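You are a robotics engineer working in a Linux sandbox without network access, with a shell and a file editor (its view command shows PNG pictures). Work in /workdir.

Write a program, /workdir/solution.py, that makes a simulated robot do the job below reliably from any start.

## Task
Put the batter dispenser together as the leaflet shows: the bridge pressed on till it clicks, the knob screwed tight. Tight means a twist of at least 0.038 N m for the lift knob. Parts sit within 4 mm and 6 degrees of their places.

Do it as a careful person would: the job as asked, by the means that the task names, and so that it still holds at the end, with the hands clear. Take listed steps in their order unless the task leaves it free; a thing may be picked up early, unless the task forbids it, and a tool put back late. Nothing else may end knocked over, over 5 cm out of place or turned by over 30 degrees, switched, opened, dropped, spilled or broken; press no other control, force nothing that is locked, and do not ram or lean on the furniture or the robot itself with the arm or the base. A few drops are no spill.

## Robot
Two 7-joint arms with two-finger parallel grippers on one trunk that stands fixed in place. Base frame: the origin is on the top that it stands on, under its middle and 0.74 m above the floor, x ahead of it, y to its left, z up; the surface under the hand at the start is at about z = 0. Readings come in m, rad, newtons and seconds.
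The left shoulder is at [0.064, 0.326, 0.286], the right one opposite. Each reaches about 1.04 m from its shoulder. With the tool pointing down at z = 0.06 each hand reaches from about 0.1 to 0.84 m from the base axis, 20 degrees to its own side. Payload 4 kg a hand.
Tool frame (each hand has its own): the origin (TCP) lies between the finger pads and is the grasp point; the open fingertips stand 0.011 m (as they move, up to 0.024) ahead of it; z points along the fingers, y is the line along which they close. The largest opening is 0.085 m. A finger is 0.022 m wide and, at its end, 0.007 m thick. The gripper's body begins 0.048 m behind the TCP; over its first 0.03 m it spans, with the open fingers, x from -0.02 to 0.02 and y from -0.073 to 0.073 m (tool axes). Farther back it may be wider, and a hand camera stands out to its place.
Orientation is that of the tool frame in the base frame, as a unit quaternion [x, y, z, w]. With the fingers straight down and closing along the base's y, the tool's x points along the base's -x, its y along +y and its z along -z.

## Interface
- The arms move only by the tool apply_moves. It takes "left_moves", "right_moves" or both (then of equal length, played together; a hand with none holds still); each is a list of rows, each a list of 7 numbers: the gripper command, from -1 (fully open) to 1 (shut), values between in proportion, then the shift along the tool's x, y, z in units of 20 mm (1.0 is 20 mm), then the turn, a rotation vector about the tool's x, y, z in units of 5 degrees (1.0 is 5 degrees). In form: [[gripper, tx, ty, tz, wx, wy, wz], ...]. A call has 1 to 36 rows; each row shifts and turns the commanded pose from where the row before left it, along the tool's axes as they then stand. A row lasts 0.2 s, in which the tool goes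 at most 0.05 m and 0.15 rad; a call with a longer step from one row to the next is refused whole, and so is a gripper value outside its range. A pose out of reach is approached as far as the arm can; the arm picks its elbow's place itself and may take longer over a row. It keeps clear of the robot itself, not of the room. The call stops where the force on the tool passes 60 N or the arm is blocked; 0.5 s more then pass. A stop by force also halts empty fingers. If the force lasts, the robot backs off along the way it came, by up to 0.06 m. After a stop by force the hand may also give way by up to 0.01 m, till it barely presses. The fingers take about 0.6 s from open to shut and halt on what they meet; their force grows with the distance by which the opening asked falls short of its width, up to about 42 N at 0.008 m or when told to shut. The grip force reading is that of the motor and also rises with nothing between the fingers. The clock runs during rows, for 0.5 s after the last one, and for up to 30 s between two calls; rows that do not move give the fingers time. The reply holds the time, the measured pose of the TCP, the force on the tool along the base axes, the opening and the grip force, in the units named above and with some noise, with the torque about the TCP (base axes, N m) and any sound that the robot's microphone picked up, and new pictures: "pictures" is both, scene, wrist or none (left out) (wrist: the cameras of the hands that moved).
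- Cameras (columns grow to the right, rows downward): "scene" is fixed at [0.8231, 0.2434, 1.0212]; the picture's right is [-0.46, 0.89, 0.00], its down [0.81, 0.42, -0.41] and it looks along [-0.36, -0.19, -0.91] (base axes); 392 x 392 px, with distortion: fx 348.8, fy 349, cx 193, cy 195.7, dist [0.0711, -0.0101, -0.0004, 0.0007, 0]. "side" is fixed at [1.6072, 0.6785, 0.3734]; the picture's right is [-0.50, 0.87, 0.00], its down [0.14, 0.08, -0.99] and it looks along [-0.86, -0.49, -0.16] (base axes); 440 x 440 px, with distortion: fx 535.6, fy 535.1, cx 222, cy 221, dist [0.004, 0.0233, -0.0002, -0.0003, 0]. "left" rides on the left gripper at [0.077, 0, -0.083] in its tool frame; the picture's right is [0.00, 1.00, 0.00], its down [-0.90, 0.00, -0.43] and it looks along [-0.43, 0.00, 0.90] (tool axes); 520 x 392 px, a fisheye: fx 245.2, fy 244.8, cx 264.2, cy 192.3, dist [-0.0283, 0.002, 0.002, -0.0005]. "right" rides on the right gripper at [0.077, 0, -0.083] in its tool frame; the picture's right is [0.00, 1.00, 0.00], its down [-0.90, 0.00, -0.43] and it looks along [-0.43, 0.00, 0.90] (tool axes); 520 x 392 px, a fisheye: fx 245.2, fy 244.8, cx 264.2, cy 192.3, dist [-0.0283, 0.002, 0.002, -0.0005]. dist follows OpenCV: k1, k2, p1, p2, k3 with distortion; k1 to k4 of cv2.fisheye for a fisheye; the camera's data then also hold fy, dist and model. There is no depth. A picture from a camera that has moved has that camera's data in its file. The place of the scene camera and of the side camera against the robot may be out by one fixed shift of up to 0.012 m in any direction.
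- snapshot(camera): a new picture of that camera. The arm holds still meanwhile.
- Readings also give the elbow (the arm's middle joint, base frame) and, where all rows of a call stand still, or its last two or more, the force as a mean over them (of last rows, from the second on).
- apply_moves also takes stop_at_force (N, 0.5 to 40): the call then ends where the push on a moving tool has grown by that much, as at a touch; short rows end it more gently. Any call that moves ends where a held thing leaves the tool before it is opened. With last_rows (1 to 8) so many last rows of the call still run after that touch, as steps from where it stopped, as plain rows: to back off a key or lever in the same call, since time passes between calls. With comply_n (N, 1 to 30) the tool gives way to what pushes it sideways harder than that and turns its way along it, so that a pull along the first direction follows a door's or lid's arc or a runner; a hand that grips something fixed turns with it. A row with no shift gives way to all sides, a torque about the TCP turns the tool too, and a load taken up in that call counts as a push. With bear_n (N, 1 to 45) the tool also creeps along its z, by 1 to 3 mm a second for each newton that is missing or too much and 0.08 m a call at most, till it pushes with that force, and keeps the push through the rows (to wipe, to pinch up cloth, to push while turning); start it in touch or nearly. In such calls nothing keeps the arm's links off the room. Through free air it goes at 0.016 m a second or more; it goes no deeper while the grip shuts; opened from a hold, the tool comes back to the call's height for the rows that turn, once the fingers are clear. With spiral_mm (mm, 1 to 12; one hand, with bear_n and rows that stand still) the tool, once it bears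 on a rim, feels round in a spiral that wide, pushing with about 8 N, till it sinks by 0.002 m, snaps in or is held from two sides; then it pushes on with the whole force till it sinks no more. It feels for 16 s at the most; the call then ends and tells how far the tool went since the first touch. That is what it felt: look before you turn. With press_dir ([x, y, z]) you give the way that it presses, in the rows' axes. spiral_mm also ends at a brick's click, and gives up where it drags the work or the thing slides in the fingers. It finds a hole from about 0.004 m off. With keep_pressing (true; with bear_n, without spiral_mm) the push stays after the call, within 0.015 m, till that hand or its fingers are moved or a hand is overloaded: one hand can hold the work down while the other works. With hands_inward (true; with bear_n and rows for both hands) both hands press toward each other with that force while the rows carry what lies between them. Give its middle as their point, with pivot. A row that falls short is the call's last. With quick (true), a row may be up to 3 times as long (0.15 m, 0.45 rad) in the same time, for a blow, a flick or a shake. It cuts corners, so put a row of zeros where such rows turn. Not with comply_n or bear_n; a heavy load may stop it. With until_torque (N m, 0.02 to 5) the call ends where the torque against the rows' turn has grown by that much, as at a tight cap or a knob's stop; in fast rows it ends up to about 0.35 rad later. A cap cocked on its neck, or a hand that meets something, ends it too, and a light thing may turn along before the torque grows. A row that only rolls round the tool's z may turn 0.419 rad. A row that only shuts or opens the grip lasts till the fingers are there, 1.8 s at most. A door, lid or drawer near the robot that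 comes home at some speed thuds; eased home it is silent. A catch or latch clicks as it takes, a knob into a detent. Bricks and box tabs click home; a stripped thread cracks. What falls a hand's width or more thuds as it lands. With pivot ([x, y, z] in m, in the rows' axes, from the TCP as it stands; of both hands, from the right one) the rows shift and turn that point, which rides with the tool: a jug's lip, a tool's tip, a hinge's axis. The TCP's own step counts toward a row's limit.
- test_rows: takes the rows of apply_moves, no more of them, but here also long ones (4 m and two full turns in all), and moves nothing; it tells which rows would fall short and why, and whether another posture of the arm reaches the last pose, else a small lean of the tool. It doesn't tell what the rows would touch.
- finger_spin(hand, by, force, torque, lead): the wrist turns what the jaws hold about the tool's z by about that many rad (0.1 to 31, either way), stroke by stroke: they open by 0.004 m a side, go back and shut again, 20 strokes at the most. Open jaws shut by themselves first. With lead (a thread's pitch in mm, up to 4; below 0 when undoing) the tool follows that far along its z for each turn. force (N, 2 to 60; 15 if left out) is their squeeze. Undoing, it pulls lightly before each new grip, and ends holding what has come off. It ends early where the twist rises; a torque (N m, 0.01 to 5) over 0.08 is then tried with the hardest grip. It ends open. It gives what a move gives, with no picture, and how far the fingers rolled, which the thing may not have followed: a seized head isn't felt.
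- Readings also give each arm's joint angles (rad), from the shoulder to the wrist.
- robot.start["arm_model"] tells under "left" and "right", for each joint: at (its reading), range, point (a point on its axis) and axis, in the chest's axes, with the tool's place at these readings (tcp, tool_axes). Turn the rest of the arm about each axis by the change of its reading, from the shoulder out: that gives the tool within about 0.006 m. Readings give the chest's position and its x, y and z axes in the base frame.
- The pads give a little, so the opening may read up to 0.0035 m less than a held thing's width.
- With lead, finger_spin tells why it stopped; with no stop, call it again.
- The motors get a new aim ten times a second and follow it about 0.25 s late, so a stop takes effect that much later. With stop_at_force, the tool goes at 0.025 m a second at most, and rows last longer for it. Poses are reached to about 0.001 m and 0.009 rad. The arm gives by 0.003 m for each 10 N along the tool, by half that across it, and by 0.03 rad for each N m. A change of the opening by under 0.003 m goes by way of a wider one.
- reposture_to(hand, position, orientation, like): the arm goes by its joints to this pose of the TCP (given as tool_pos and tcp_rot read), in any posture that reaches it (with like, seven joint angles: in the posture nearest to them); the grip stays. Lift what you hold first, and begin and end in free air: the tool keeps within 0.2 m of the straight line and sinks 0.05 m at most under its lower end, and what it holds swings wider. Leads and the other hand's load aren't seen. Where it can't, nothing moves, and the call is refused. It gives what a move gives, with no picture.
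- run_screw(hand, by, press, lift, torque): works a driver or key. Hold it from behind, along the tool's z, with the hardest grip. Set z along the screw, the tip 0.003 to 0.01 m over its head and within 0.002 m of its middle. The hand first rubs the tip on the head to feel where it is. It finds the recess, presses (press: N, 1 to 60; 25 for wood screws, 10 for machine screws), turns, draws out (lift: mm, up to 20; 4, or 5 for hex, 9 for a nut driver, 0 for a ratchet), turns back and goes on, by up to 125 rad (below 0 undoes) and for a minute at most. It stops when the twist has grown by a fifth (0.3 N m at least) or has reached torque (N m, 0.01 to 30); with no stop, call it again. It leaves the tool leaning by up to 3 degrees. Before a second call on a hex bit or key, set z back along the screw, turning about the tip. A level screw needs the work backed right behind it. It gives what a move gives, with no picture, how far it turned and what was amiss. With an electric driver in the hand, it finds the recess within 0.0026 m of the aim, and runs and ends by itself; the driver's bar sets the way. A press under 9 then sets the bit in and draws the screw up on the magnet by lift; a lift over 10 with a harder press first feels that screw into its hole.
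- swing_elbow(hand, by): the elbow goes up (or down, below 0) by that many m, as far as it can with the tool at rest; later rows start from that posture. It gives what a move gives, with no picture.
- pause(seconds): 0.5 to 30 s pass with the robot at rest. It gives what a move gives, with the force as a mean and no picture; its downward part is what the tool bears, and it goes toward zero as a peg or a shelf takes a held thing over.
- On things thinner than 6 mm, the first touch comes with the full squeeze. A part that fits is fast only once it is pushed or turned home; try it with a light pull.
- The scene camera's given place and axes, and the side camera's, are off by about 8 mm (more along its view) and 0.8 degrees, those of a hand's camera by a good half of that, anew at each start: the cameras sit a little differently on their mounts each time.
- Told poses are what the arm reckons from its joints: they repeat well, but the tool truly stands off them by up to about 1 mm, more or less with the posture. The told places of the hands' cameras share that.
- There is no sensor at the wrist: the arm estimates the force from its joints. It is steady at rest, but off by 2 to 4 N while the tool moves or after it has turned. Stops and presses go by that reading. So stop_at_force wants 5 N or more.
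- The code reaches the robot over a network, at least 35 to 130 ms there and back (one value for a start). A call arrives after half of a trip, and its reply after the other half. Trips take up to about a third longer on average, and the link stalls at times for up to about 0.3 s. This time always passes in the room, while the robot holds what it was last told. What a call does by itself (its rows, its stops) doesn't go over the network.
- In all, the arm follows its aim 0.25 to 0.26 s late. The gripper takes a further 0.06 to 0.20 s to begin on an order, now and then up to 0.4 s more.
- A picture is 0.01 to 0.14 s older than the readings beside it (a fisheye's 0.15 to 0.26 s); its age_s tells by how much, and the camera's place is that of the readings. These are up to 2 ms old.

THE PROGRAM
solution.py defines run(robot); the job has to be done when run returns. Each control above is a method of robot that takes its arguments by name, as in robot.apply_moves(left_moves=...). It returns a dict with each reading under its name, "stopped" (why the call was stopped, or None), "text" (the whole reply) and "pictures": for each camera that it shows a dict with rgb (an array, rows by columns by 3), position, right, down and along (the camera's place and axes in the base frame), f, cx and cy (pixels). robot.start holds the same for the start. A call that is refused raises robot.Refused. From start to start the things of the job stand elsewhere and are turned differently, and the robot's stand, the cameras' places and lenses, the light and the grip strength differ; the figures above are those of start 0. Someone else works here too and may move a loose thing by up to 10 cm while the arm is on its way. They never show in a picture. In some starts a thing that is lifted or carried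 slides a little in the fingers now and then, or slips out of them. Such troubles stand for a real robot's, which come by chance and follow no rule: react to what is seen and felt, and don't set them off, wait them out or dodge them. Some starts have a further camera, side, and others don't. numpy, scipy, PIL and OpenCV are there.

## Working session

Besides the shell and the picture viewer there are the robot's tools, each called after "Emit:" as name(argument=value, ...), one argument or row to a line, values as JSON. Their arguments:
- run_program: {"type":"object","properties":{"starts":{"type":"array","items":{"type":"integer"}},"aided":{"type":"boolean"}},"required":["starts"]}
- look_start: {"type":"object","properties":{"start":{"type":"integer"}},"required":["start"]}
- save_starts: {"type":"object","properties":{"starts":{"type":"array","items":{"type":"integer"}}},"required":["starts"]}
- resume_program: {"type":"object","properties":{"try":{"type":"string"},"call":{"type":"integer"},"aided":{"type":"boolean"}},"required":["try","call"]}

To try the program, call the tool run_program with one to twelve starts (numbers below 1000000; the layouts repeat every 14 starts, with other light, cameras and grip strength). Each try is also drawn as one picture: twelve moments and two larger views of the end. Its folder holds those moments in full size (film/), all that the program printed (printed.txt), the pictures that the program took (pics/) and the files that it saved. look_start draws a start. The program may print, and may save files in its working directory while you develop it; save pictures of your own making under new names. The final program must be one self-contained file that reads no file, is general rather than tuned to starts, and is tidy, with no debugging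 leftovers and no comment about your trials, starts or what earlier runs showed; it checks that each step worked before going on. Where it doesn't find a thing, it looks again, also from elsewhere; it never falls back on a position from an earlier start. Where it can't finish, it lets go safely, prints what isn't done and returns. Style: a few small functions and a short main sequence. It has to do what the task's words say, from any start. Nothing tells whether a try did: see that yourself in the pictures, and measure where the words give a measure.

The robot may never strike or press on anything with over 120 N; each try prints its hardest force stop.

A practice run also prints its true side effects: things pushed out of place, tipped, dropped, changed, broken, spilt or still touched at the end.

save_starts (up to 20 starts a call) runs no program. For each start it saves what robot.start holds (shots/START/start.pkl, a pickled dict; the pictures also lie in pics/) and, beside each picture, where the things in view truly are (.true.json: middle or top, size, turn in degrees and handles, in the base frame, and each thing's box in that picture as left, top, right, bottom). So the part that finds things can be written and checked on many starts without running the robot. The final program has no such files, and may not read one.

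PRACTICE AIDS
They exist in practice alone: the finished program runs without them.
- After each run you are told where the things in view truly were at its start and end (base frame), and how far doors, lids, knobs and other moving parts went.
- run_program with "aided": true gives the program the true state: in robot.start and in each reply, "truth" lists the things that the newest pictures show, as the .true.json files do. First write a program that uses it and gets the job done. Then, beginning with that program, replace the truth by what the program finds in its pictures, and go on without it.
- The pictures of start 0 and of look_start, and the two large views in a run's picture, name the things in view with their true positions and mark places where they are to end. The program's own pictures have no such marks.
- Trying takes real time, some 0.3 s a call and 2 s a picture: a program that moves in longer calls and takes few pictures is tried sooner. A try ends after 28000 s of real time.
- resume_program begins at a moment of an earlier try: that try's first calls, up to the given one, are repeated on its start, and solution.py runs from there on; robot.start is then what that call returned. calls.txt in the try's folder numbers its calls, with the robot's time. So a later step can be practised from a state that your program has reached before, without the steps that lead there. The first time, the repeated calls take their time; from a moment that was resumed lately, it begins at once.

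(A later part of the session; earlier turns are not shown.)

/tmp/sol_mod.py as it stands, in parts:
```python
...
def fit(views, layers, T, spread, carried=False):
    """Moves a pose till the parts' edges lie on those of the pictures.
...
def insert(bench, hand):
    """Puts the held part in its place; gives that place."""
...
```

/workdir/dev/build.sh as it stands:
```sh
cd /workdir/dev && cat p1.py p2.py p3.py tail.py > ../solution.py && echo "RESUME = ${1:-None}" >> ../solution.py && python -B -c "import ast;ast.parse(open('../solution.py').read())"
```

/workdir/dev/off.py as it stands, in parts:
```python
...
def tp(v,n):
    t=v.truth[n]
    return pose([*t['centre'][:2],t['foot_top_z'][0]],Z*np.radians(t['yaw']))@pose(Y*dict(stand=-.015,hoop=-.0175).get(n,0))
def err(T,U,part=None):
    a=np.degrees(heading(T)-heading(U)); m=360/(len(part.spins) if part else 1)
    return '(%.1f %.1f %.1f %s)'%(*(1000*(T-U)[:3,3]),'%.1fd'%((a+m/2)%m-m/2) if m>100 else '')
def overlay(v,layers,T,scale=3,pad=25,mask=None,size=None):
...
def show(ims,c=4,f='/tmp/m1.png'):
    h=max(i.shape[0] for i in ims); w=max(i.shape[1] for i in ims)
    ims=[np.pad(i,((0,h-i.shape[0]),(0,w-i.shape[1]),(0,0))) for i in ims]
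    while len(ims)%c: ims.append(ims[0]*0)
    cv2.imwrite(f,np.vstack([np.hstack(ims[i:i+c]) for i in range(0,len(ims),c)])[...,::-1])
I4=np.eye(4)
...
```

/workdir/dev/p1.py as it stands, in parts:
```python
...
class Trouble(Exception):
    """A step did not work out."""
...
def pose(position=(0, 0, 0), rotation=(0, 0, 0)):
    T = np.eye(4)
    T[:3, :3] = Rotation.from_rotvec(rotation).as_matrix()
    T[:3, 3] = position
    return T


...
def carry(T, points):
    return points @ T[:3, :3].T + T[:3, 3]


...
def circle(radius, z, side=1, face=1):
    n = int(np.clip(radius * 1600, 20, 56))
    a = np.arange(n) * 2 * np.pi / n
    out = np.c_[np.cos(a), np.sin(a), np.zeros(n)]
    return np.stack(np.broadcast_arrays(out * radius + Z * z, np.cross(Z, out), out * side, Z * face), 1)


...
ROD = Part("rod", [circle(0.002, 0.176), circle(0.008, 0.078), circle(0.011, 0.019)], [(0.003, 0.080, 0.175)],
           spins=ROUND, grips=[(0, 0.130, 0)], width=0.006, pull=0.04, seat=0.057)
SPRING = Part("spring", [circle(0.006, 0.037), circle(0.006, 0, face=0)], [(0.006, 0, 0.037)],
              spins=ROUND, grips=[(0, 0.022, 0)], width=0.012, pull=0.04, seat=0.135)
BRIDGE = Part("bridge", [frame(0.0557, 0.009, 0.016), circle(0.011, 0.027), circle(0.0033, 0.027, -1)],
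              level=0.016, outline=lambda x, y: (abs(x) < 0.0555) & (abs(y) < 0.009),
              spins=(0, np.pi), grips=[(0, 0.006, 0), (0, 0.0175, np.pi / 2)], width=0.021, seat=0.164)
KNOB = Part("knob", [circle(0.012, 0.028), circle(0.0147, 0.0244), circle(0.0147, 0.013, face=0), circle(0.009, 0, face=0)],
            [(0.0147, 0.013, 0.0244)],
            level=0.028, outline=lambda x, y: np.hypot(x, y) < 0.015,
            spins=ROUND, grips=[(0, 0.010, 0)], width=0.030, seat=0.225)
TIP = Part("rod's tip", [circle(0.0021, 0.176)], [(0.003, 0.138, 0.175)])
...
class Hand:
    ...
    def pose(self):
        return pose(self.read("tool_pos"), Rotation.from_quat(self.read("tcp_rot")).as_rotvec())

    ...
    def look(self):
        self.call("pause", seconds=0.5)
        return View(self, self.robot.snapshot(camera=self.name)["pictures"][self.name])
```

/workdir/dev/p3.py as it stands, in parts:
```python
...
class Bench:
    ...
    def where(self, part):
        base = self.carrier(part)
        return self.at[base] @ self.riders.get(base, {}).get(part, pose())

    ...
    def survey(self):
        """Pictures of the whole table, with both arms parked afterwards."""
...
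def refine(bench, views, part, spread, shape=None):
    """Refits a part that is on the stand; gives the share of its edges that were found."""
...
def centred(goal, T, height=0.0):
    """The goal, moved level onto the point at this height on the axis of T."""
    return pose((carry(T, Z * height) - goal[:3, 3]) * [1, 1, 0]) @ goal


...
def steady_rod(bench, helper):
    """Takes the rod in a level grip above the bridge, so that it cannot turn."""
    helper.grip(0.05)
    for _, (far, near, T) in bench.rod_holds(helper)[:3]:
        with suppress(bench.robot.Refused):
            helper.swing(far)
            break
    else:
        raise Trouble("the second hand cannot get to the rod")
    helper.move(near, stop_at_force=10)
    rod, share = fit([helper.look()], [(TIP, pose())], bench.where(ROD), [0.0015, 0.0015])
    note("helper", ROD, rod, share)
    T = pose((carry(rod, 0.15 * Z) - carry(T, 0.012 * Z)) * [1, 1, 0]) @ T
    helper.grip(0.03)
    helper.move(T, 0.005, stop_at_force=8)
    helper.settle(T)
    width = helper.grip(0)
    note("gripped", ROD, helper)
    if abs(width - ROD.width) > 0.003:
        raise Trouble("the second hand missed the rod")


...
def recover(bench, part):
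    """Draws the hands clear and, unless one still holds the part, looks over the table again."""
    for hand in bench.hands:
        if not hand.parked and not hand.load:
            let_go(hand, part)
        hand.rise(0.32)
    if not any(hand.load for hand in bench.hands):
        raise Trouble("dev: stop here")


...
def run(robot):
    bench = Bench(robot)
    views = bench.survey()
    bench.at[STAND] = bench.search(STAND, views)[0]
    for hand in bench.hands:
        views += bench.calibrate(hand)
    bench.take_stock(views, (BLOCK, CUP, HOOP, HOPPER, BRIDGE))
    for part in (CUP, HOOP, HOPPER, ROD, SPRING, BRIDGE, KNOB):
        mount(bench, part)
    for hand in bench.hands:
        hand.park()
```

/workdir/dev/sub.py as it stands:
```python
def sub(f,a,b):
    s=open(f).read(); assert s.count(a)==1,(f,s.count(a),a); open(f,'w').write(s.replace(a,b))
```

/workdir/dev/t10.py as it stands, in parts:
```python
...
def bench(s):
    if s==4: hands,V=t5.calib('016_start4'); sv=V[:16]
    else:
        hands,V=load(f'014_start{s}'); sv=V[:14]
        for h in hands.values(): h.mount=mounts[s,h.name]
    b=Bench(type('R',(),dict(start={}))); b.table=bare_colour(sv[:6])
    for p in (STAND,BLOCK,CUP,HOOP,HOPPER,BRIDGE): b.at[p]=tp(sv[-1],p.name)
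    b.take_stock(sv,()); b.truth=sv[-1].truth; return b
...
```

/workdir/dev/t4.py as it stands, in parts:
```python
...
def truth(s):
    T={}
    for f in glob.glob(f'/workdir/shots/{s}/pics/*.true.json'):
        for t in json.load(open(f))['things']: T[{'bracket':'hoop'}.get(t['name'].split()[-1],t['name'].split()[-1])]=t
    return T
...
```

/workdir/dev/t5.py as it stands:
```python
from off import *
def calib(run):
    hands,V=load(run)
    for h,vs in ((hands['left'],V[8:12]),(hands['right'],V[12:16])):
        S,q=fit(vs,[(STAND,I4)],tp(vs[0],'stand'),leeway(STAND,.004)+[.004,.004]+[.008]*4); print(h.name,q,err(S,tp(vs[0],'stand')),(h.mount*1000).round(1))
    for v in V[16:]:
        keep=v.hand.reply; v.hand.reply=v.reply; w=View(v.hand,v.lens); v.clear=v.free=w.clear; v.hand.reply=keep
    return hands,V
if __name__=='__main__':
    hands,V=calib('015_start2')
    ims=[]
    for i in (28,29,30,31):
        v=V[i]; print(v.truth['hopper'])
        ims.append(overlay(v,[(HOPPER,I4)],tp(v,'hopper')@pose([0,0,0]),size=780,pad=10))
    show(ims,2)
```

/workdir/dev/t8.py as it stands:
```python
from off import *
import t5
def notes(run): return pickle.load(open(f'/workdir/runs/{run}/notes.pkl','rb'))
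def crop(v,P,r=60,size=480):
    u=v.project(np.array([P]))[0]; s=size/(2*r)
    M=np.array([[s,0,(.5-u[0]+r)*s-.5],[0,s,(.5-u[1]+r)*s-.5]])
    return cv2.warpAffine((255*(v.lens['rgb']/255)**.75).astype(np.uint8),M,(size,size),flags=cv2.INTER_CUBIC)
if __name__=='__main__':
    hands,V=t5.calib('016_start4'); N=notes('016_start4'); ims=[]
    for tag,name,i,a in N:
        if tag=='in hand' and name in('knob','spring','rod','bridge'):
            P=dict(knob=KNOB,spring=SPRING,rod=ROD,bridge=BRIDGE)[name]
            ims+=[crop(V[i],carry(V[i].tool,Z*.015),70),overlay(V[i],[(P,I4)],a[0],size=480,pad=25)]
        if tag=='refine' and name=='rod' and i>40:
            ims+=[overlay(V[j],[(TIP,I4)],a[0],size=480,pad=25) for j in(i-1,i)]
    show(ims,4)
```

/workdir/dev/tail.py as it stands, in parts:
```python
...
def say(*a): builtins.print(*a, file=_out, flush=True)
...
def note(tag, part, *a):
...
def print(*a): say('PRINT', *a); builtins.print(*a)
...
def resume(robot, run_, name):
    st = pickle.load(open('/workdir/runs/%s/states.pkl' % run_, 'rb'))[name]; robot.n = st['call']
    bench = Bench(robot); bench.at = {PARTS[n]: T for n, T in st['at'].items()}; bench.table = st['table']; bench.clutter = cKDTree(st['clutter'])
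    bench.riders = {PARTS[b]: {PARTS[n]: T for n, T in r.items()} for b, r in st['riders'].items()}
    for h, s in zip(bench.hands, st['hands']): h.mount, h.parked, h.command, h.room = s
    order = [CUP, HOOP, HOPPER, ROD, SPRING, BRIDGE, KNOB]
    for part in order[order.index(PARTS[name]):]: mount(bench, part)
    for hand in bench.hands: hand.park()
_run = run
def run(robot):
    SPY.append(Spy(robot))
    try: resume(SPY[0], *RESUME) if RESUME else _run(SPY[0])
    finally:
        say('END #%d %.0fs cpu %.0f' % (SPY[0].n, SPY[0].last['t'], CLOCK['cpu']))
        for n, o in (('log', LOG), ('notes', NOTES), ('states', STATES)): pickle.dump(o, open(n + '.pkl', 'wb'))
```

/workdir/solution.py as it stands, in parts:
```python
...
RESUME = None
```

View /workdir/runs/017_start2/film.png

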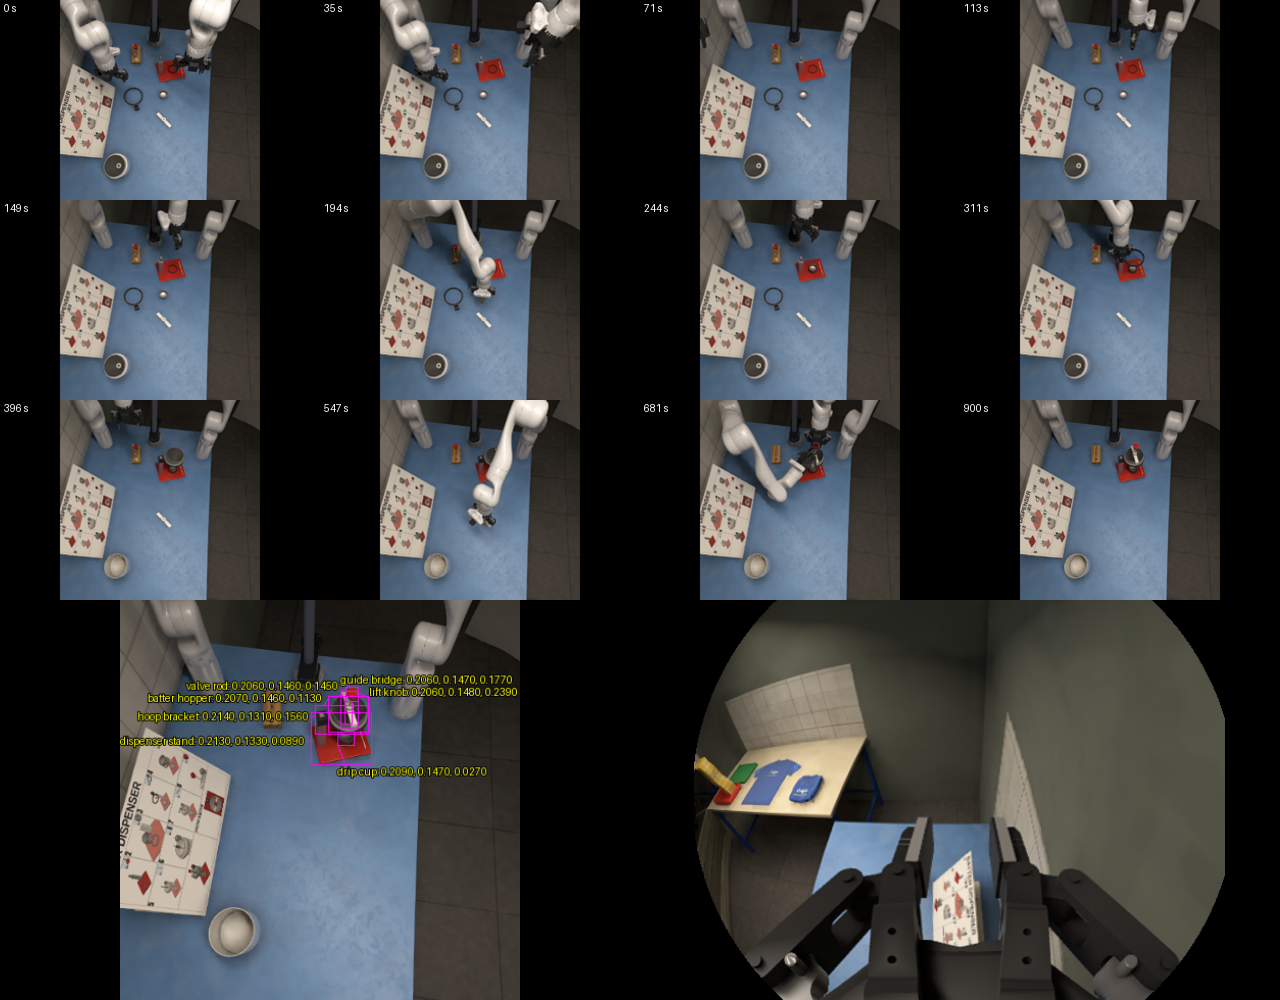

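```bash
cd /workdir/dev; cat > /tmp/v1.py <<'EOF'
import sys; sys.path.insert(0,'/workdir/dev'); sys.dont_write_bytecode=True
from t8 import *
hands,V=t5.calib('017_start2'); N=notes('017_start2'); ims=[]
for tag,name,i,a in N:
    if tag=='helper':
        v=V[i]; print(v.truth['rod'], v.truth['knob'], a[0])
        ims+=[cv2.resize((255*(v.lens['rgb']/255)**.75).astype(np.uint8),(640,480)),crop(v,carry(tp(v,'rod'),Z*.15),60),overlay(v,[(TIP,I4)],a[0],size=480,pad=25)]
    if tag=='refine' and name in('rod','spring','knob','bridge') and i in (43,45,51,58):
        P=dict(knob=KNOB,spring=SPRING,rod=TIP,bridge=BRIDGE)[name]
        ims+=[overlay(V[i],[(P,I4)],a[0],size=480,pad=25)]
show(ims,4)
EOF
python /tmp/v1.py
```

```text
left 0.9162929745889388 (0.3 -0.4 0.0 -0.4d) [1.4 2.5 1.6 1.4 3.2 0.2]
right 0.9498806682577565 (1.8 -1.0 0.0 -0.4d) [ 1.2  3.1 -2.7 -8.2  4.   1.8]
{'name': 'valve rod', 'centre': [0.207, 0.148, 0.145], 'size': [0.022, 0.022, 0.176], 'yaw': -160.0, 'tilt': 1, 'foot_top_z': [0.057, 0.233]} {'name': 'lift knob', 'centre': [0.206, 0.15, 0.245], 'size': [0.03, 0.03, 0.028], 'yaw': 71.0, 'tilt': 1, 'foot_top_z': [0.23, 0.259]} [[-0.9399  0.3413 -0.0113  0.2064]
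 [-0.3415 -0.9397  0.0173  0.1429]
 [-0.0047  0.0201  0.9998  0.0592]
 [ 0.      0.      0.      1.    ]]
```

View /tmp/m1.png

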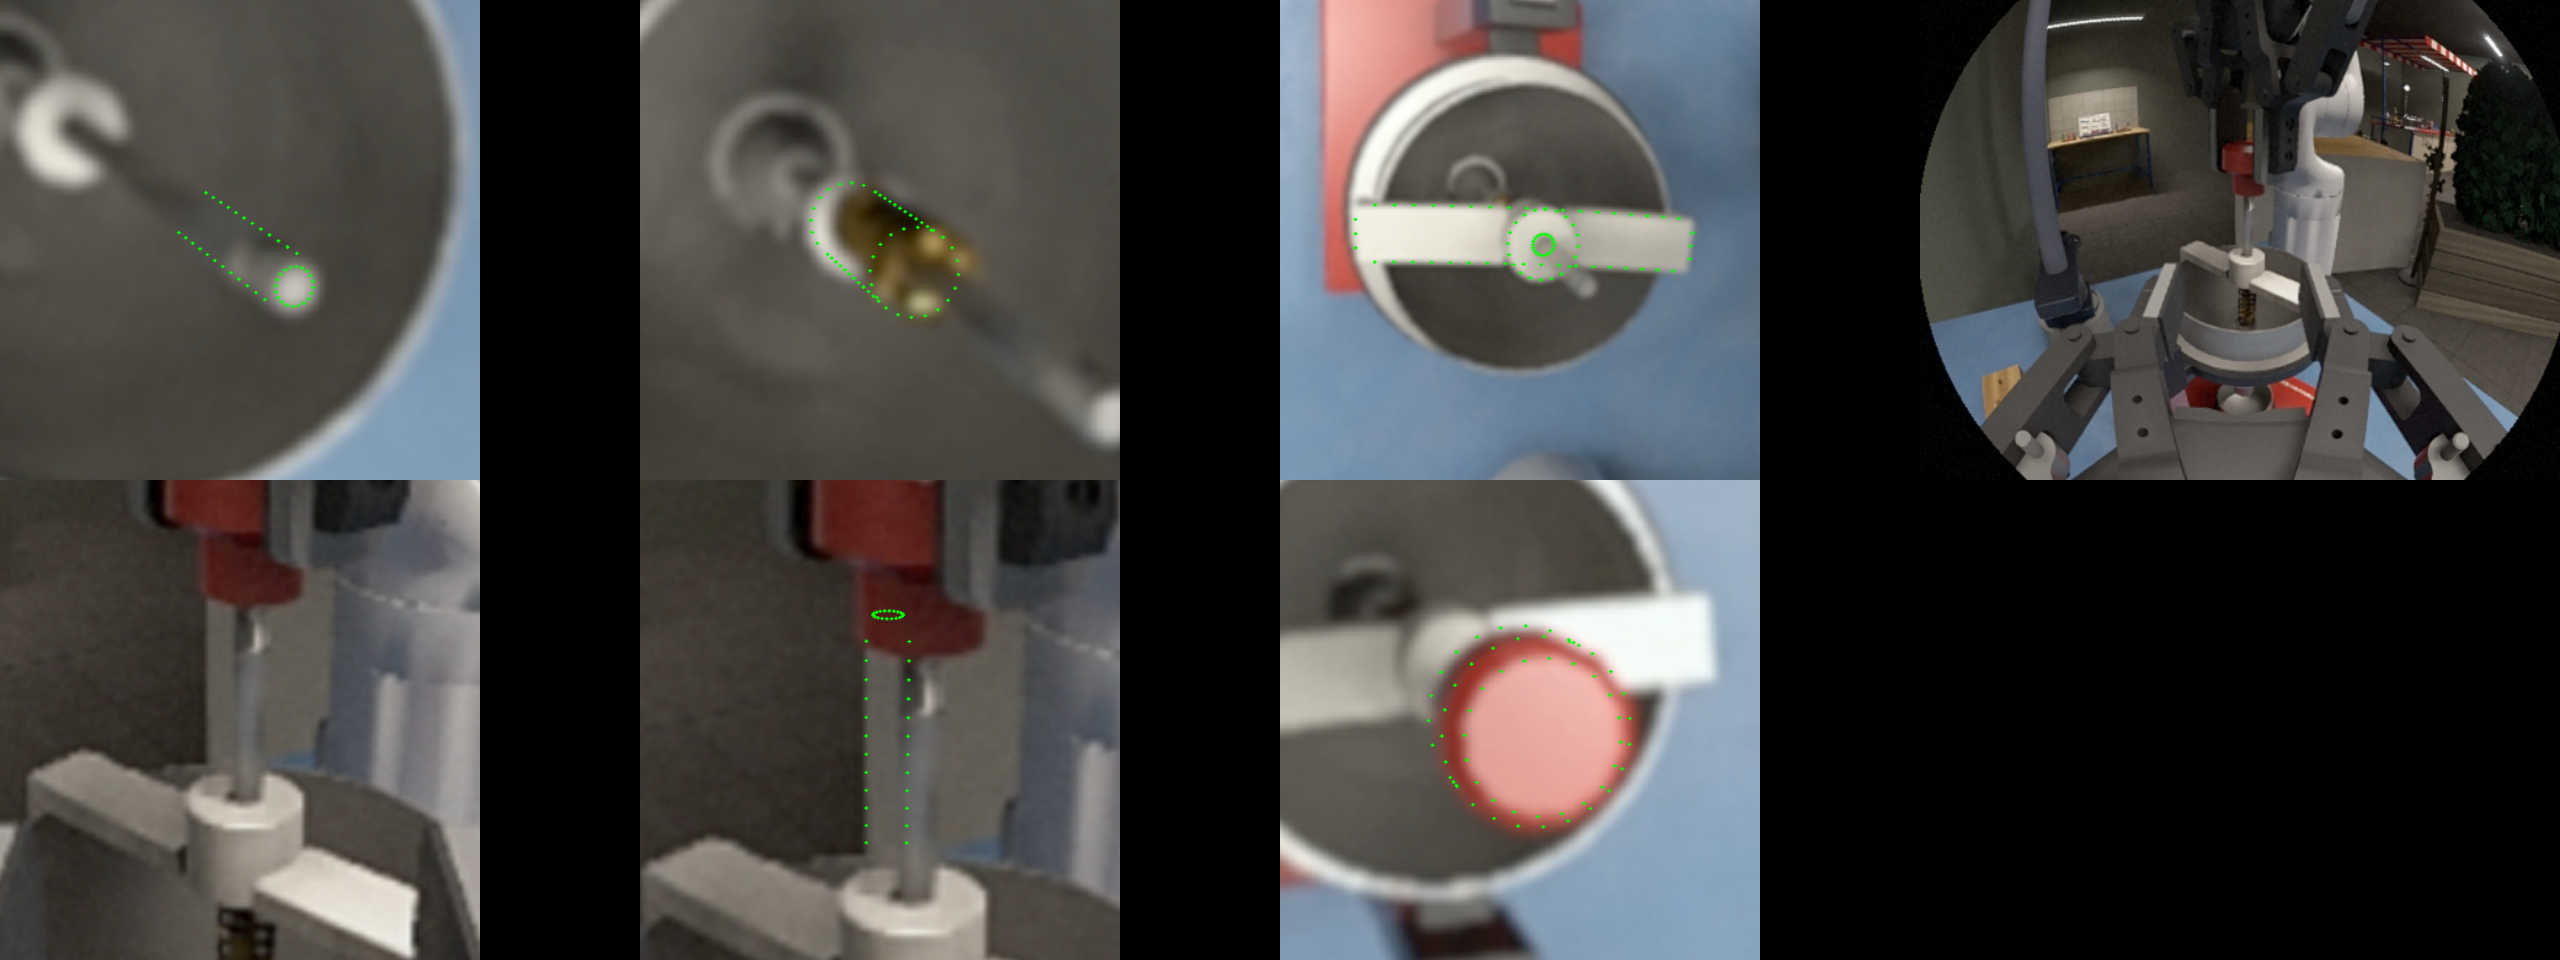

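```bash
cd /workdir/dev; cat > /tmp/e3.py <<'EOF'
import sys; sys.path.insert(0,'/workdir/dev'); sys.dont_write_bytecode=True
from sub import sub
sub('p1.py','''circle(0.011, 0.027), circle(0.0033, 0.027, -1)],
''','''circle(0.011, 0.027), circle(0.0033, 0.027, -1)], [(0.011, 0.016, 0.027)],
''')
sub('p3.py','''    rod, share = fit([helper.look()], [(TIP, pose())], bench.where(ROD), [0.0015, 0.0015])
    note("helper", ROD, rod, share)
    T = pose((carry(rod, 0.15 * Z) - carry(T, 0.012 * Z)) * [1, 1, 0]) @ T
''','''    refine(bench, [helper.look()], BRIDGE, [0.001, 0.001, 0.0005, 0, 0, 0.01])
    T = centred(T @ pose(0.012 * Z), bench.where(BRIDGE), 0.027) @ pose(-0.012 * Z)
''')
EOF
python /tmp/e3.py; cat > /tmp/v1.py <<'EOF'
import sys; sys.path.insert(0,'/workdir/dev'); sys.dont_write_bytecode=True
from t8 import *
hands,V=t5.calib('017_start2'); N=notes('017_start2'); ims=[]
B=[a[0] for tag,name,i,a in N if tag=='refine' and name=='bridge'][0]
v=V[56]
for d in ([0,0,0],[.002,0,0],[0,.002,0],[-.002,-.002,0],[0,-.003,-.001]):
    T,s=fit([v],[(BRIDGE,I4)],pose(d)@B,[.001,.001,.0005,0,0,.01]); print(s,err(T,tp(v,'bridge'),BRIDGE),carry(inv(v.tool),carry(T,Z*.027)))
ims=[overlay(v,[(BRIDGE,I4)],T,size=700,pad=25)]
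show(ims,1)
EOF
python /tmp/v1.py
```

```text
left 0.9162929745889388 (0.3 -0.4 0.0 -0.4d) [1.4 2.5 1.6 1.4 3.2 0.2]
right 0.9498806682577565 (1.8 -1.0 0.0 -0.4d) [ 1.2  3.1 -2.7 -8.2  4.   1.8]
0.8987341772151899 (1.5 -0.5 0.8 0.2d) [-0.0152  0.0022  0.073 ]
0.8987341772151899 (2.2 -0.8 1.2 0.2d) [-0.0148  0.0023  0.0723]
0.9240506329113924 (1.2 -0.2 0.6 0.3d) [-0.0154  0.0023  0.0734]
0.8987341772151899 (1.1 -0.4 0.6 0.2d) [-0.0154  0.002   0.0734]
0.8987341772151899 (1.2 -0.4 0.5 0.2d) [-0.0155  0.0021  0.0733]
```

View /tmp/m1.png

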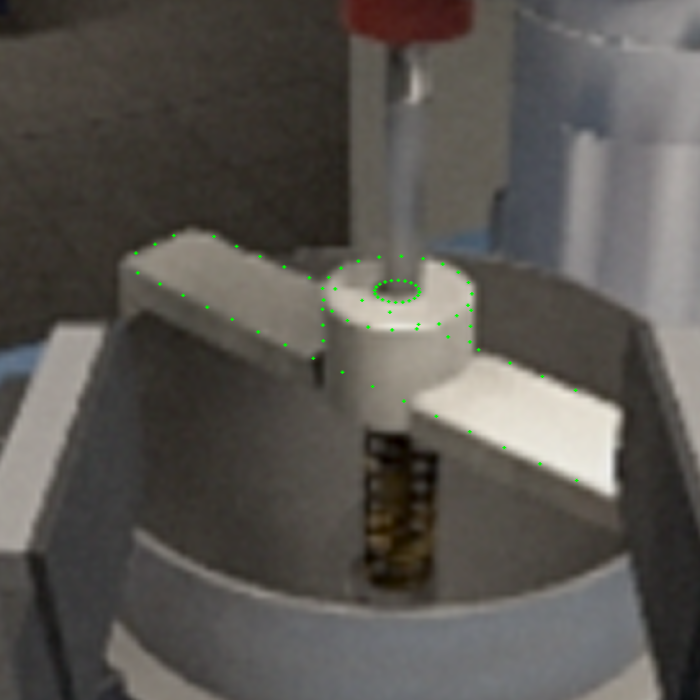

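```bash
cd /workdir/dev; cat > /tmp/e4.py <<'EOF'
import sys; sys.path.insert(0,'/workdir/dev'); sys.dont_write_bytecode=True
from sub import sub
sub('p3.py','''        raise Trouble("dev: stop here")
''','''        bench.survey()
        raise SystemError("dev: stop here")
''')
sub('tail.py','''    try: resume(SPY[0], *RESUME) if RESUME else _run(SPY[0])
''','''    try: resume(SPY[0], *RESUME) if RESUME else _run(SPY[0])
    except Exception as e:
        import traceback; say(traceback.format_exc()); say({n: (t['centre'], t['foot_top_z'], t['yaw'], t.get('tilt')) for n, t in TRUE.items()})
''')
EOF
python /tmp/e4.py; sh build.sh
```

```text
(no output)
```

Emit:
run_program(
  starts=[14,15,23,27],
  aided=true,
)

```text
start 14: the program ran to its end; ended at 186 s after 62 calls; force stops 0; side effects: none; picture: runs/018_start14/film.png
truly, at the start (base frame, m): dispenser stand middle [0.475, 0.078, 0.089], turned -98.0 degrees; drip cup middle [0.422, -0.071, 0.015], turned -139.0 degrees; hoop bracket middle [0.682, 0.133, 0.017], turned -9.0 degrees; batter hopper middle [0.869, -0.015, 0.069], turned -171.0 degrees; valve rod middle [0.223, -0.084, 0.096], turned -175.0 degrees; valve spring middle [0.181, -0.088, 0.045], turned -175.0 degrees; guide bridge middle [0.292, 0.152, 0.014], turned -169.0 degrees; lift knob middle [0.139, -0.091, 0.04], turned -175.0 degrees; leaflet middle [0.608, -0.313, 0.133], turned -179.0 degrees; parts block middle [0.181, -0.088, 0.023], turned -175.0 degrees
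truly, at the end (base frame, m): dispenser stand middle [0.475, 0.078, 0.089], turned -98.0 degrees; drip cup middle [0.422, -0.071, 0.015], turned -139.0 degrees; hoop bracket middle [0.682, 0.133, 0.017], turned -9.0 degrees; batter hopper middle [0.869, -0.015, 0.069], turned -171.0 degrees; valve rod middle [0.223, -0.084, 0.096], turned -175.0 degrees; valve spring middle [0.181, -0.088, 0.045], turned -175.0 degrees; guide bridge middle [0.292, 0.152, 0.014], turned -169.0 degrees; lift knob middle [0.139, -0.091, 0.04], turned -175.0 degrees; draining pot middle [0.869, -0.015, 0.052], turned -171.0 degrees; leaflet middle [0.608, -0.313, 0.133], turned -179.0 degrees

start 15: the program ran to its end; ended at 884 s after 401 calls; force stops 0; side effects: bd knob is still touched; picture: runs/018_start15/film.png
truly, at the start (base frame, m): dispenser stand middle [0.263, 0.077, 0.089], turned -84.0 degrees; drip cup middle [0.401, 0.022, 0.015], turned 10.0 degrees; hoop bracket middle [0.222, 0.264, 0.017], turned -72.0 degrees; batter hopper middle [0.255, 0.456, 0.069], turned -105.0 degrees; valve rod middle [0.268, -0.212, 0.096], turned -114.0 degrees; valve spring middle [0.251, -0.25, 0.045], turned -114.0 degrees; guide bridge middle [0.117, 0.02, 0.014], turned -61.0 degrees; lift knob middle [0.234, -0.289, 0.04], turned -114.0 degrees; leaflet middle [0.587, 0.073, 0.133], turned -88.0 degrees; parts block middle [0.251, -0.25, 0.023], turned -114.0 degrees; draining pot middle [0.255, 0.456, 0.052], turned -105.0 degrees
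truly, at the end (base frame, m): dispenser stand middle [0.263, 0.077, 0.089], turned -84.0 degrees; drip cup middle [0.249, 0.076, 0.027], turned -43.0 degrees; hoop bracket middle [0.265, 0.078, 0.156], turned -84.0 degrees; batter hopper middle [0.249, 0.076, 0.113], turned -45.0 degrees; valve rod middle [0.227, 0.077, 0.228], turned -160.0 degrees; valve spring middle [0.25, 0.066, 0.089], turned 165.0 degrees; guide bridge middle [0.228, 0.078, 0.223], turned -123.0 degrees; lift knob middle [0.193, 0.04, 0.314], turned 108.0 degrees; parts block middle [0.25, -0.249, 0.023], turned -114.0 degrees
Trying again: the spring does not go in.
Trying again: the thread did not catch.
Trying again: the stand is not where it was.
Trying again: the stand is not where it was.
Trying again: the stand is not where it was.

start 23: the program ran to its end; ended at 297 s after 113 calls; force stops 0; side effects: none; picture: runs/018_start23/film.png
truly, at the start (base frame, m): dispenser stand middle [0.172, -0.012, 0.089], turned -94.0 degrees; drip cup middle [0.126, -0.142, 0.015], turned -26.0 degrees; hoop bracket middle [0.024, 0.195, 0.017], turned -91.0 degrees; batter hopper middle [0.298, 0.218, 0.06], turned -15.0 degrees; valve rod middle [0.167, -0.337, 0.096], turned -70.0 degrees; valve spring middle [0.181, -0.377, 0.045], turned -70.0 degrees; guide bridge middle [0.294, -0.172, 0.014], turned 101.0 degrees; lift knob middle [0.195, -0.417, 0.04], turned -70.0 degrees; leaflet middle [0.482, -0.084, 0.133], turned -95.0 degrees
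truly, at the end (base frame, m): dispenser stand middle [0.172, -0.012, 0.089], turned -94.0 degrees; drip cup middle [0.157, -0.01, 0.027], turned -167.0 degrees; hoop bracket middle [0.024, 0.195, 0.017], turned -91.0 degrees; batter hopper middle [0.298, 0.218, 0.06], turned -15.0 degrees; valve rod middle [0.167, -0.337, 0.096], turned -70.0 degrees; valve spring middle [0.181, -0.377, 0.045], turned -70.0 degrees; guide bridge middle [0.294, -0.172, 0.014], turned 101.0 degrees; lift knob middle [0.195, -0.417, 0.04], turned -70.0 degrees
Trying again: the cup slipped out.

start 27: the program ran to its end; ended at 403 s after 174 calls; force stops 0; side effects: bd hopper is still touched; picture: runs/018_start27/film.png
truly, at the start (base frame, m): dispenser stand middle [0.474, 0.011, 0.089], turned 136.0 degrees; drip cup middle [0.297, 0.132, 0.015], turned -70.0 degrees; hoop bracket middle [0.693, 0.056, 0.017], turned 100.0 degrees; batter hopper middle [0.74, -0.109, 0.06], turned -27.0 degrees; valve rod middle [0.308, -0.03, 0.096], turned -173.0 degrees; valve spring middle [0.266, -0.035, 0.045], turned -173.0 degrees; guide bridge middle [0.552, -0.142, 0.014], turned -5.0 degrees; lift knob middle [0.225, -0.04, 0.04], turned -173.0 degrees; leaflet middle [0.514, -0.319, 0.133], turned 177.0 degrees; parts block middle [0.266, -0.035, 0.023], turned -173.0 degrees
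truly, at the end (base frame, m): dispenser stand middle [0.474, 0.011, 0.089], turned 136.0 degrees; drip cup middle [0.485, 0.021, 0.028], turned -77.0 degrees; hoop bracket middle [0.472, 0.009, 0.156], turned 136.0 degrees; batter hopper middle [0.367, -0.222, 0.432], turned 17.0 degrees; valve rod middle [0.308, -0.03, 0.096], turned -173.0 degrees; valve spring middle [0.266, -0.035, 0.045], turned -173.0 degrees; guide bridge middle [0.552, -0.142, 0.014], turned -5.0 degrees; lift knob middle [0.225, -0.04, 0.04], turned -173.0 degrees; leaflet middle [0.514, -0.319, 0.133], turned 177.0 degrees
```

```bash
cd /workdir/runs; for s in 14 23 27; do echo "=========== $s"; cut -c1-250 018_start$s/dev.txt | sed 's/the force on the tool changed by as much as was asked.*/TOUCH/'; done
```

```text
=========== 14
calibrate stand #38 v11 0.50 err(0.4 0.0 0.0 -89.0d) tilt 0.0/0
calibrate stand #50 v15 0.30 err(454.0 -107.8 0.0 172.5d) tilt 0.0/0
calibrate stand #62 v19 0.37 err(444.1 -111.9 0.0 -10.3d) tilt 0.0/0
Traceback (most recent call last):
  File "solution.py", line 1025, in run
    try: resume(SPY[0], *RESUME) if RESUME else _run(SPY[0])
                                                ~~~~^^^^^^^^
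  File "solution.py", line 946, in run
    views += bench.calibrate(hand)
             ~~~~~~~~~~~~~~~^^^^^^
  File "solution.py", line 610, in calibrate
    raise Trouble("the stand was not seen well enough")
<run_path>.Trouble: the stand was not seen well enough

{'stand': ([0.475, 0.078, 0.089], [0.0, 0.178], -98.0, 0), 'cup': ([0.422, -0.071, 0.015], [0.0, 0.03], -139.0, 0), 'hoop': ([0.682, 0.133, 0.017], [0.0, 0.034], -9.0, 0), 'hopper': ([0.869, -0.015, 0.069], [0.009, 0.129], -171.0, 0), 'rod': ([0.223,
END #62 186s cpu 4
=========== 23
calibrate stand #39 v11 0.91 err(0.7 0.5 0.0 -0.0d) tilt 0.0/0
calibrate stand #53 v15 0.90 err(1.0 1.1 0.0 0.3d) tilt 0.0/0
stock block #55 v15 0.85 ?
stock cup #55 v15 0.89 err(-0.4 1.5 0.0) tilt 0.0/0
stock hoop #55 v15 0.86 err(1.1 1.2 0.0 0.0d) tilt 0.0/0
stock hopper #55 v15 0.83 err(2.5 0.9 -0.4) tilt 0.0/0
stock bridge #55 v15 0.91 err(-0.2 -0.2 -0.0 0.2d) tilt 0.0/0
== cup from call 55

plan cup left cost 2.5 tilt 0

plan cup left cost 2.5 tilt 0
locate cup #61 v16 0.81 err(0.8 0.6 0.0) tilt 0.0/0
locate cup #64 v17 0.80 err(0.7 -1.1 0.0) tilt 0.0/0

plan cup left cost 1.5 tilt 0
locate cup #72 v18 0.76 err(0.3 0.1 0.0) tilt 0.0/0
locate cup #75 v19 0.85 err(0.3 0.1 0.0) tilt 0.0/0
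gripped cup #80 207s l [ 0.1785 -0.1353  0.0323] F [0.5 0.6 1.1] w 0.0493 29.8 true [0.177, -0.135, 0.015] [0.0, 0.03] -26.0 0
   #85 224s apply_moves gripped cup heard: thud | stopped in row 4 (left hand): the held thing left the tool; the commanded pose is now the measured one
PRINT Trying again: the cup slipped out.
Traceback (most recent call last):
  File "solution.py", line 932, in mount
    goal = insert(bench, hand)
  File "solution.py", line 867, in insert
    goal, views = aim(bench, hand)
                  ~~~^^^^^^^^^^^^^
  File "solution.py", line 769, in aim
    hand.travel(hand.within_reach(hover), 0.31 + hand.hold[2, 3])
    ~~~~~~~~~~~^^^^^^^^^^^^^^^^^^^^^^^^^^^^^^^^^^^^^^^^^^^^^^^^^^
  File "solution.py", line 334, in travel
    return self.move(T, stop_at_force=12)
           ~~~~~~~~~^^^^^^^^^^^^^^^^^^^^^
  File "solution.py", line 300, in move
    return self.play([inv(a) @ b for a, b in zip(path, path[1:])], **options)
           ~~~~~~~~~^^^^^^^^^^^^^^^^^^^^^^^^^^^^^^^^^^^^^^^^^^^^^^^^^^^^^^^^^
  File "solution.py", line 291, in play
    if self.call("apply_moves", **{f"{self.name}_moves": rows[i:i + 36]}, **options):
       ~~~~~~~~~^^^^^^^^^^^^^^^^^^^^^^^^^^^^^^^^^^^^^^^^^^^^^^^^^^^^^^^^^^^^^^^^^^^^
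  File "solution.py", line 236, in call
    raise Lost(f"the {part.name} slipped out")
<run_path>.Lost: the cup slipped out

During handling of the above exception, another exception occurred:

Traceback (most recent call last):
  File "solution.py", line 1025, in run
    try: resume(SPY[0], *RESUME) if RESUME else _run(SPY[0])
                                                ~~~~^^^^^^^^
  File "solution.py", line 949, in run
    mount(bench, part)
    ~~~~~^^^^^^^^^^^^^
  File "solution.py", line 1013, in mount
    return _mount(bench, part)
  File "solution.py", line 937, in mount
    recover(bench, part)
    ~~~~~~~^^^^^^^^^^^^^
  File "solution.py", line 920, in recover
    raise SystemError("dev: stop here")
SystemError: dev: stop here

{'stand': ([0.172, -0.012, 0.089], [0.0, 0.178], -94.0, 0), 'cup': ([0.157, -0.01, 0.027], [0.012, 0.042], -167.0, 0), 'hoop': ([0.024, 0.195, 0.017], [0.0, 0.034], -91.0, 0), 'hopper': ([0.298, 0.218, 0.06], [0.0, 0.12], -15.0, 0), 'rod': ([0.167, -
END #113 297s cpu 20
=========== 27
calibrate stand #39 v11 0.50 err(-0.5 0.0 0.0 90.3d) tilt 0.0/0
calibrate stand #51 v15 0.95 err(-0.8 0.2 0.0 0.4d) tilt 0.0/0
calibrate stand #65 v19 0.91 err(-0.7 -0.8 0.0 0.4d) tilt 0.0/0
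stock block #67 v19 0.91 err(-0.7 -0.7 0.0 0.4d) tilt 0.0/0
stock cup #67 v19 0.86 err(-0.4 -0.6 0.0) tilt 0.0/0
stock hoop #67 v19 0.84 err(-0.7 1.1 0.0 0.2d) tilt 0.0/0
stock hopper #67 v19 0.79 err(0.1 0.1 1.4) tilt 0.0/0
stock bridge #67 v19 0.93 err(0.1 0.1 -0.0 -0.0d) tilt 0.0/0
== cup from call 67

plan cup right cost 1.5 tilt 0

plan cup right cost 1.5 tilt 0
locate cup #73 v20 0.86 err(-0.5 -1.4 0.0) tilt 0.0/0
locate cup #76 v21 0.99 err(-0.4 -0.6 0.0) tilt 0.0/0

plan cup right cost 0.5 tilt 0
locate cup #84 v22 0.91 err(-0.8 -1.5 0.0) tilt 0.0/0
locate cup #87 v23 0.80 err(-0.9 -1.0 0.0) tilt 0.0/0
gripped cup #92 258s r [0.3749 0.1075 0.0323] F [ 0.5 -1.3 -0.8] w 0.0496 20.6 true [0.376, 0.107, 0.015] [0.0, 0.03] -79.0 0
in hand cup #103 v25 0.75 err(-1.4 -0.5 0.9) tilt 0.6/1 d [-0.3  0.4 -0.3] [-0.  -0.2  0. ]
locate stand #103 v25 0.93 err(-0.4 -0.7 0.0 0.6d) tilt 0.0/0
   #106 287s apply_moves locate stand stopped in row 24 (right hand): TOUCH
down cup #106 287s r [0.4842 0.0216 0.0454] F [ 1.8 -1.   1.2] w 0.0496 20.7 true [0.485, 0.022, 0.028] [0.012, 0.044] -77.0 2 off [-0.1  0.2  1.7]
refine cup #116 v27 0.77 err(-0.6 0.6 -1.3) tilt 0.7/2
== hoop from call 116

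plan hoop right cost 0.0 tilt 0

plan hoop right cost 0.0 tilt 0
locate hoop #123 v28 0.88 err(-0.5 0.5 0.0 0.6d) tilt 0.0/0
locate hoop #126 v29 0.87 err(-0.3 0.7 0.0 0.7d) tilt 0.0/0
gripped hoop #131 328s r [0.6318 0.0454 0.0361] F [-0.1 -0.8  0.5] w 0.0279 20.9 true [0.693, 0.057, 0.017] [0.0, 0.034] 101.0 0
in hand hoop #142 v31 0.82 err(-0.4 1.0 0.8 0.9d) tilt 0.2/0 d [ 0.6 -0.1  0.2] [ 0.  -0.2 -0.3]
locate stand #142 v31 0.82 err(-0.6 -0.3 0.0 0.2d) tilt 0.0/0
down hoop #145 354s r [ 0.4291 -0.0365  0.1758] F [-3.   1.3  2. ] w 0.0279 20.7 true [0.473, 0.009, 0.157] [0.14, 0.175] 136.0 0 off [0.  0.2 0.6]
refine hoop #155 v33 0.83 err(-0.5 -0.3 1.3 0.5d) tilt 0.8/1
== hopper from call 155

plan hopper right cost 1.4 tilt 15

plan hopper right cost 1.4 tilt 15
locate hopper #162 v34 0.88 err(-0.8 0.3 -0.6) tilt 0.0/0
locate hopper #165 v35 0.92 err(-0.7 0.2 0.3) tilt 0.0/0
gripped hopper #168 394s r [ 0.7019 -0.1419  0.1284] F [-2.2 -1.1 -1.1] w 0.0047 18.4 true [0.738, -0.11, 0.06] [-0.001, 0.122] -27.0 1
   REFUSED reposture_to gripped hopper it found no way there; nothing moved
   REFUSED reposture_to gripped hopper it found no way there; nothing moved
Traceback (most recent call last):
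  File "solution.py", line 321, in swing
    go(T, onward)
    ~~^^^^^^^^^^^
  File "solution.py", line 317, in go
    self.call("reposture_to", hand=self.name, position=U[:3, 3].tolist(), like=self.posture(suited).tolist(),
    ~~~~~~~~~^^^^^^^^^^^^^^^^^^^^^^^^^^^^^^^^^^^^^^^^^^^^^^^^^^^^^^^^^^^^^^^^^^^^^^^^^^^^^^^^^^^^^^^^^^^^^^^^
  File "solution.py", line 233, in call
    self.reply = getattr(self.robot, control)(**arguments)
                 ~~~~~~~~~~~~~~~~~~~~~~~~~~~~^^^^^^^^^^^^^
  File "solution.py", line 976, in call
    try: r = f(**kw)
             ~^^^^^^
Refused: it found no way there; nothing moved

During handling of the above exception, another exception occurred:

Traceback (most recent call last):
  File "solution.py", line 1025, in run
    try: resume(SPY[0], *RESUME) if RESUME else _run(SPY[0])
                                                ~~~~^^^^^^^^
  File "solution.py", line 949, in run
    mount(bench, part)
    ~~~~~^^^^^^^^^^^^^
  File "solution.py", line 1013, in mount
    return _mount(bench, part)
  File "solution.py", line 932, in mount
    goal = insert(bench, hand)
  File "solution.py", line 867, in insert
    goal, views = aim(bench, hand)
                  ~~~^^^^^^^^^^^^^
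  File "solution.py", line 769, in aim
    hand.travel(hand.within_reach(hover), 0.31 + hand.hold[2, 3])
    ~~~~~~~~~~~^^^^^^^^^^^^^^^^^^^^^^^^^^^^^^^^^^^^^^^^^^^^^^^^^^
  File "solution.py", line 333, in travel
    self.swing(self.within_reach(lifted(T, max(0, height - T[2, 3]))), T)
    ~~~~~~~~~~^^^^^^^^^^^^^^^^^^^^^^^^^^^^^^^^^^^^^^^^^^^^^^^^^^^^^^^^^^^
  File "solution.py", line 324, in swing
    go(T, onward)
    ~~^^^^^^^^^^^
  File "solution.py", line 317, in go
    self.call("reposture_to", hand=self.name, position=U[:3, 3].tolist(), like=self.posture(suited).tolist(),
    ~~~~~~~~~^^^^^^^^^^^^^^^^^^^^^^^^^^^^^^^^^^^^^^^^^^^^^^^^^^^^^^^^^^^^^^^^^^^^^^^^^^^^^^^^^^^^^^^^^^^^^^^^
  File "solution.py", line 233, in call
    self.reply = getattr(self.robot, control)(**arguments)
                 ~~~~~~~~~~~~~~~~~~~~~~~~~~~~^^^^^^^^^^^^^
  File "solution.py", line 976, in call
    try: r = f(**kw)
             ~^^^^^^
Refused: it found no way there; nothing moved

{'stand': ([0.474, 0.011, 0.089], [0.0, 0.178], 136.0, 0), 'cup': ([0.485, 0.021, 0.028], [0.012, 0.044], -77.0, 2), 'hoop': ([0.472, 0.009, 0.156], [0.138, 0.174], 136.0, 1), 'hopper': ([0.366, -0.222, 0.432], [0.356, 0.508], 17.0, 14), 'rod': ([0.3
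END #172 403s cpu 24
```

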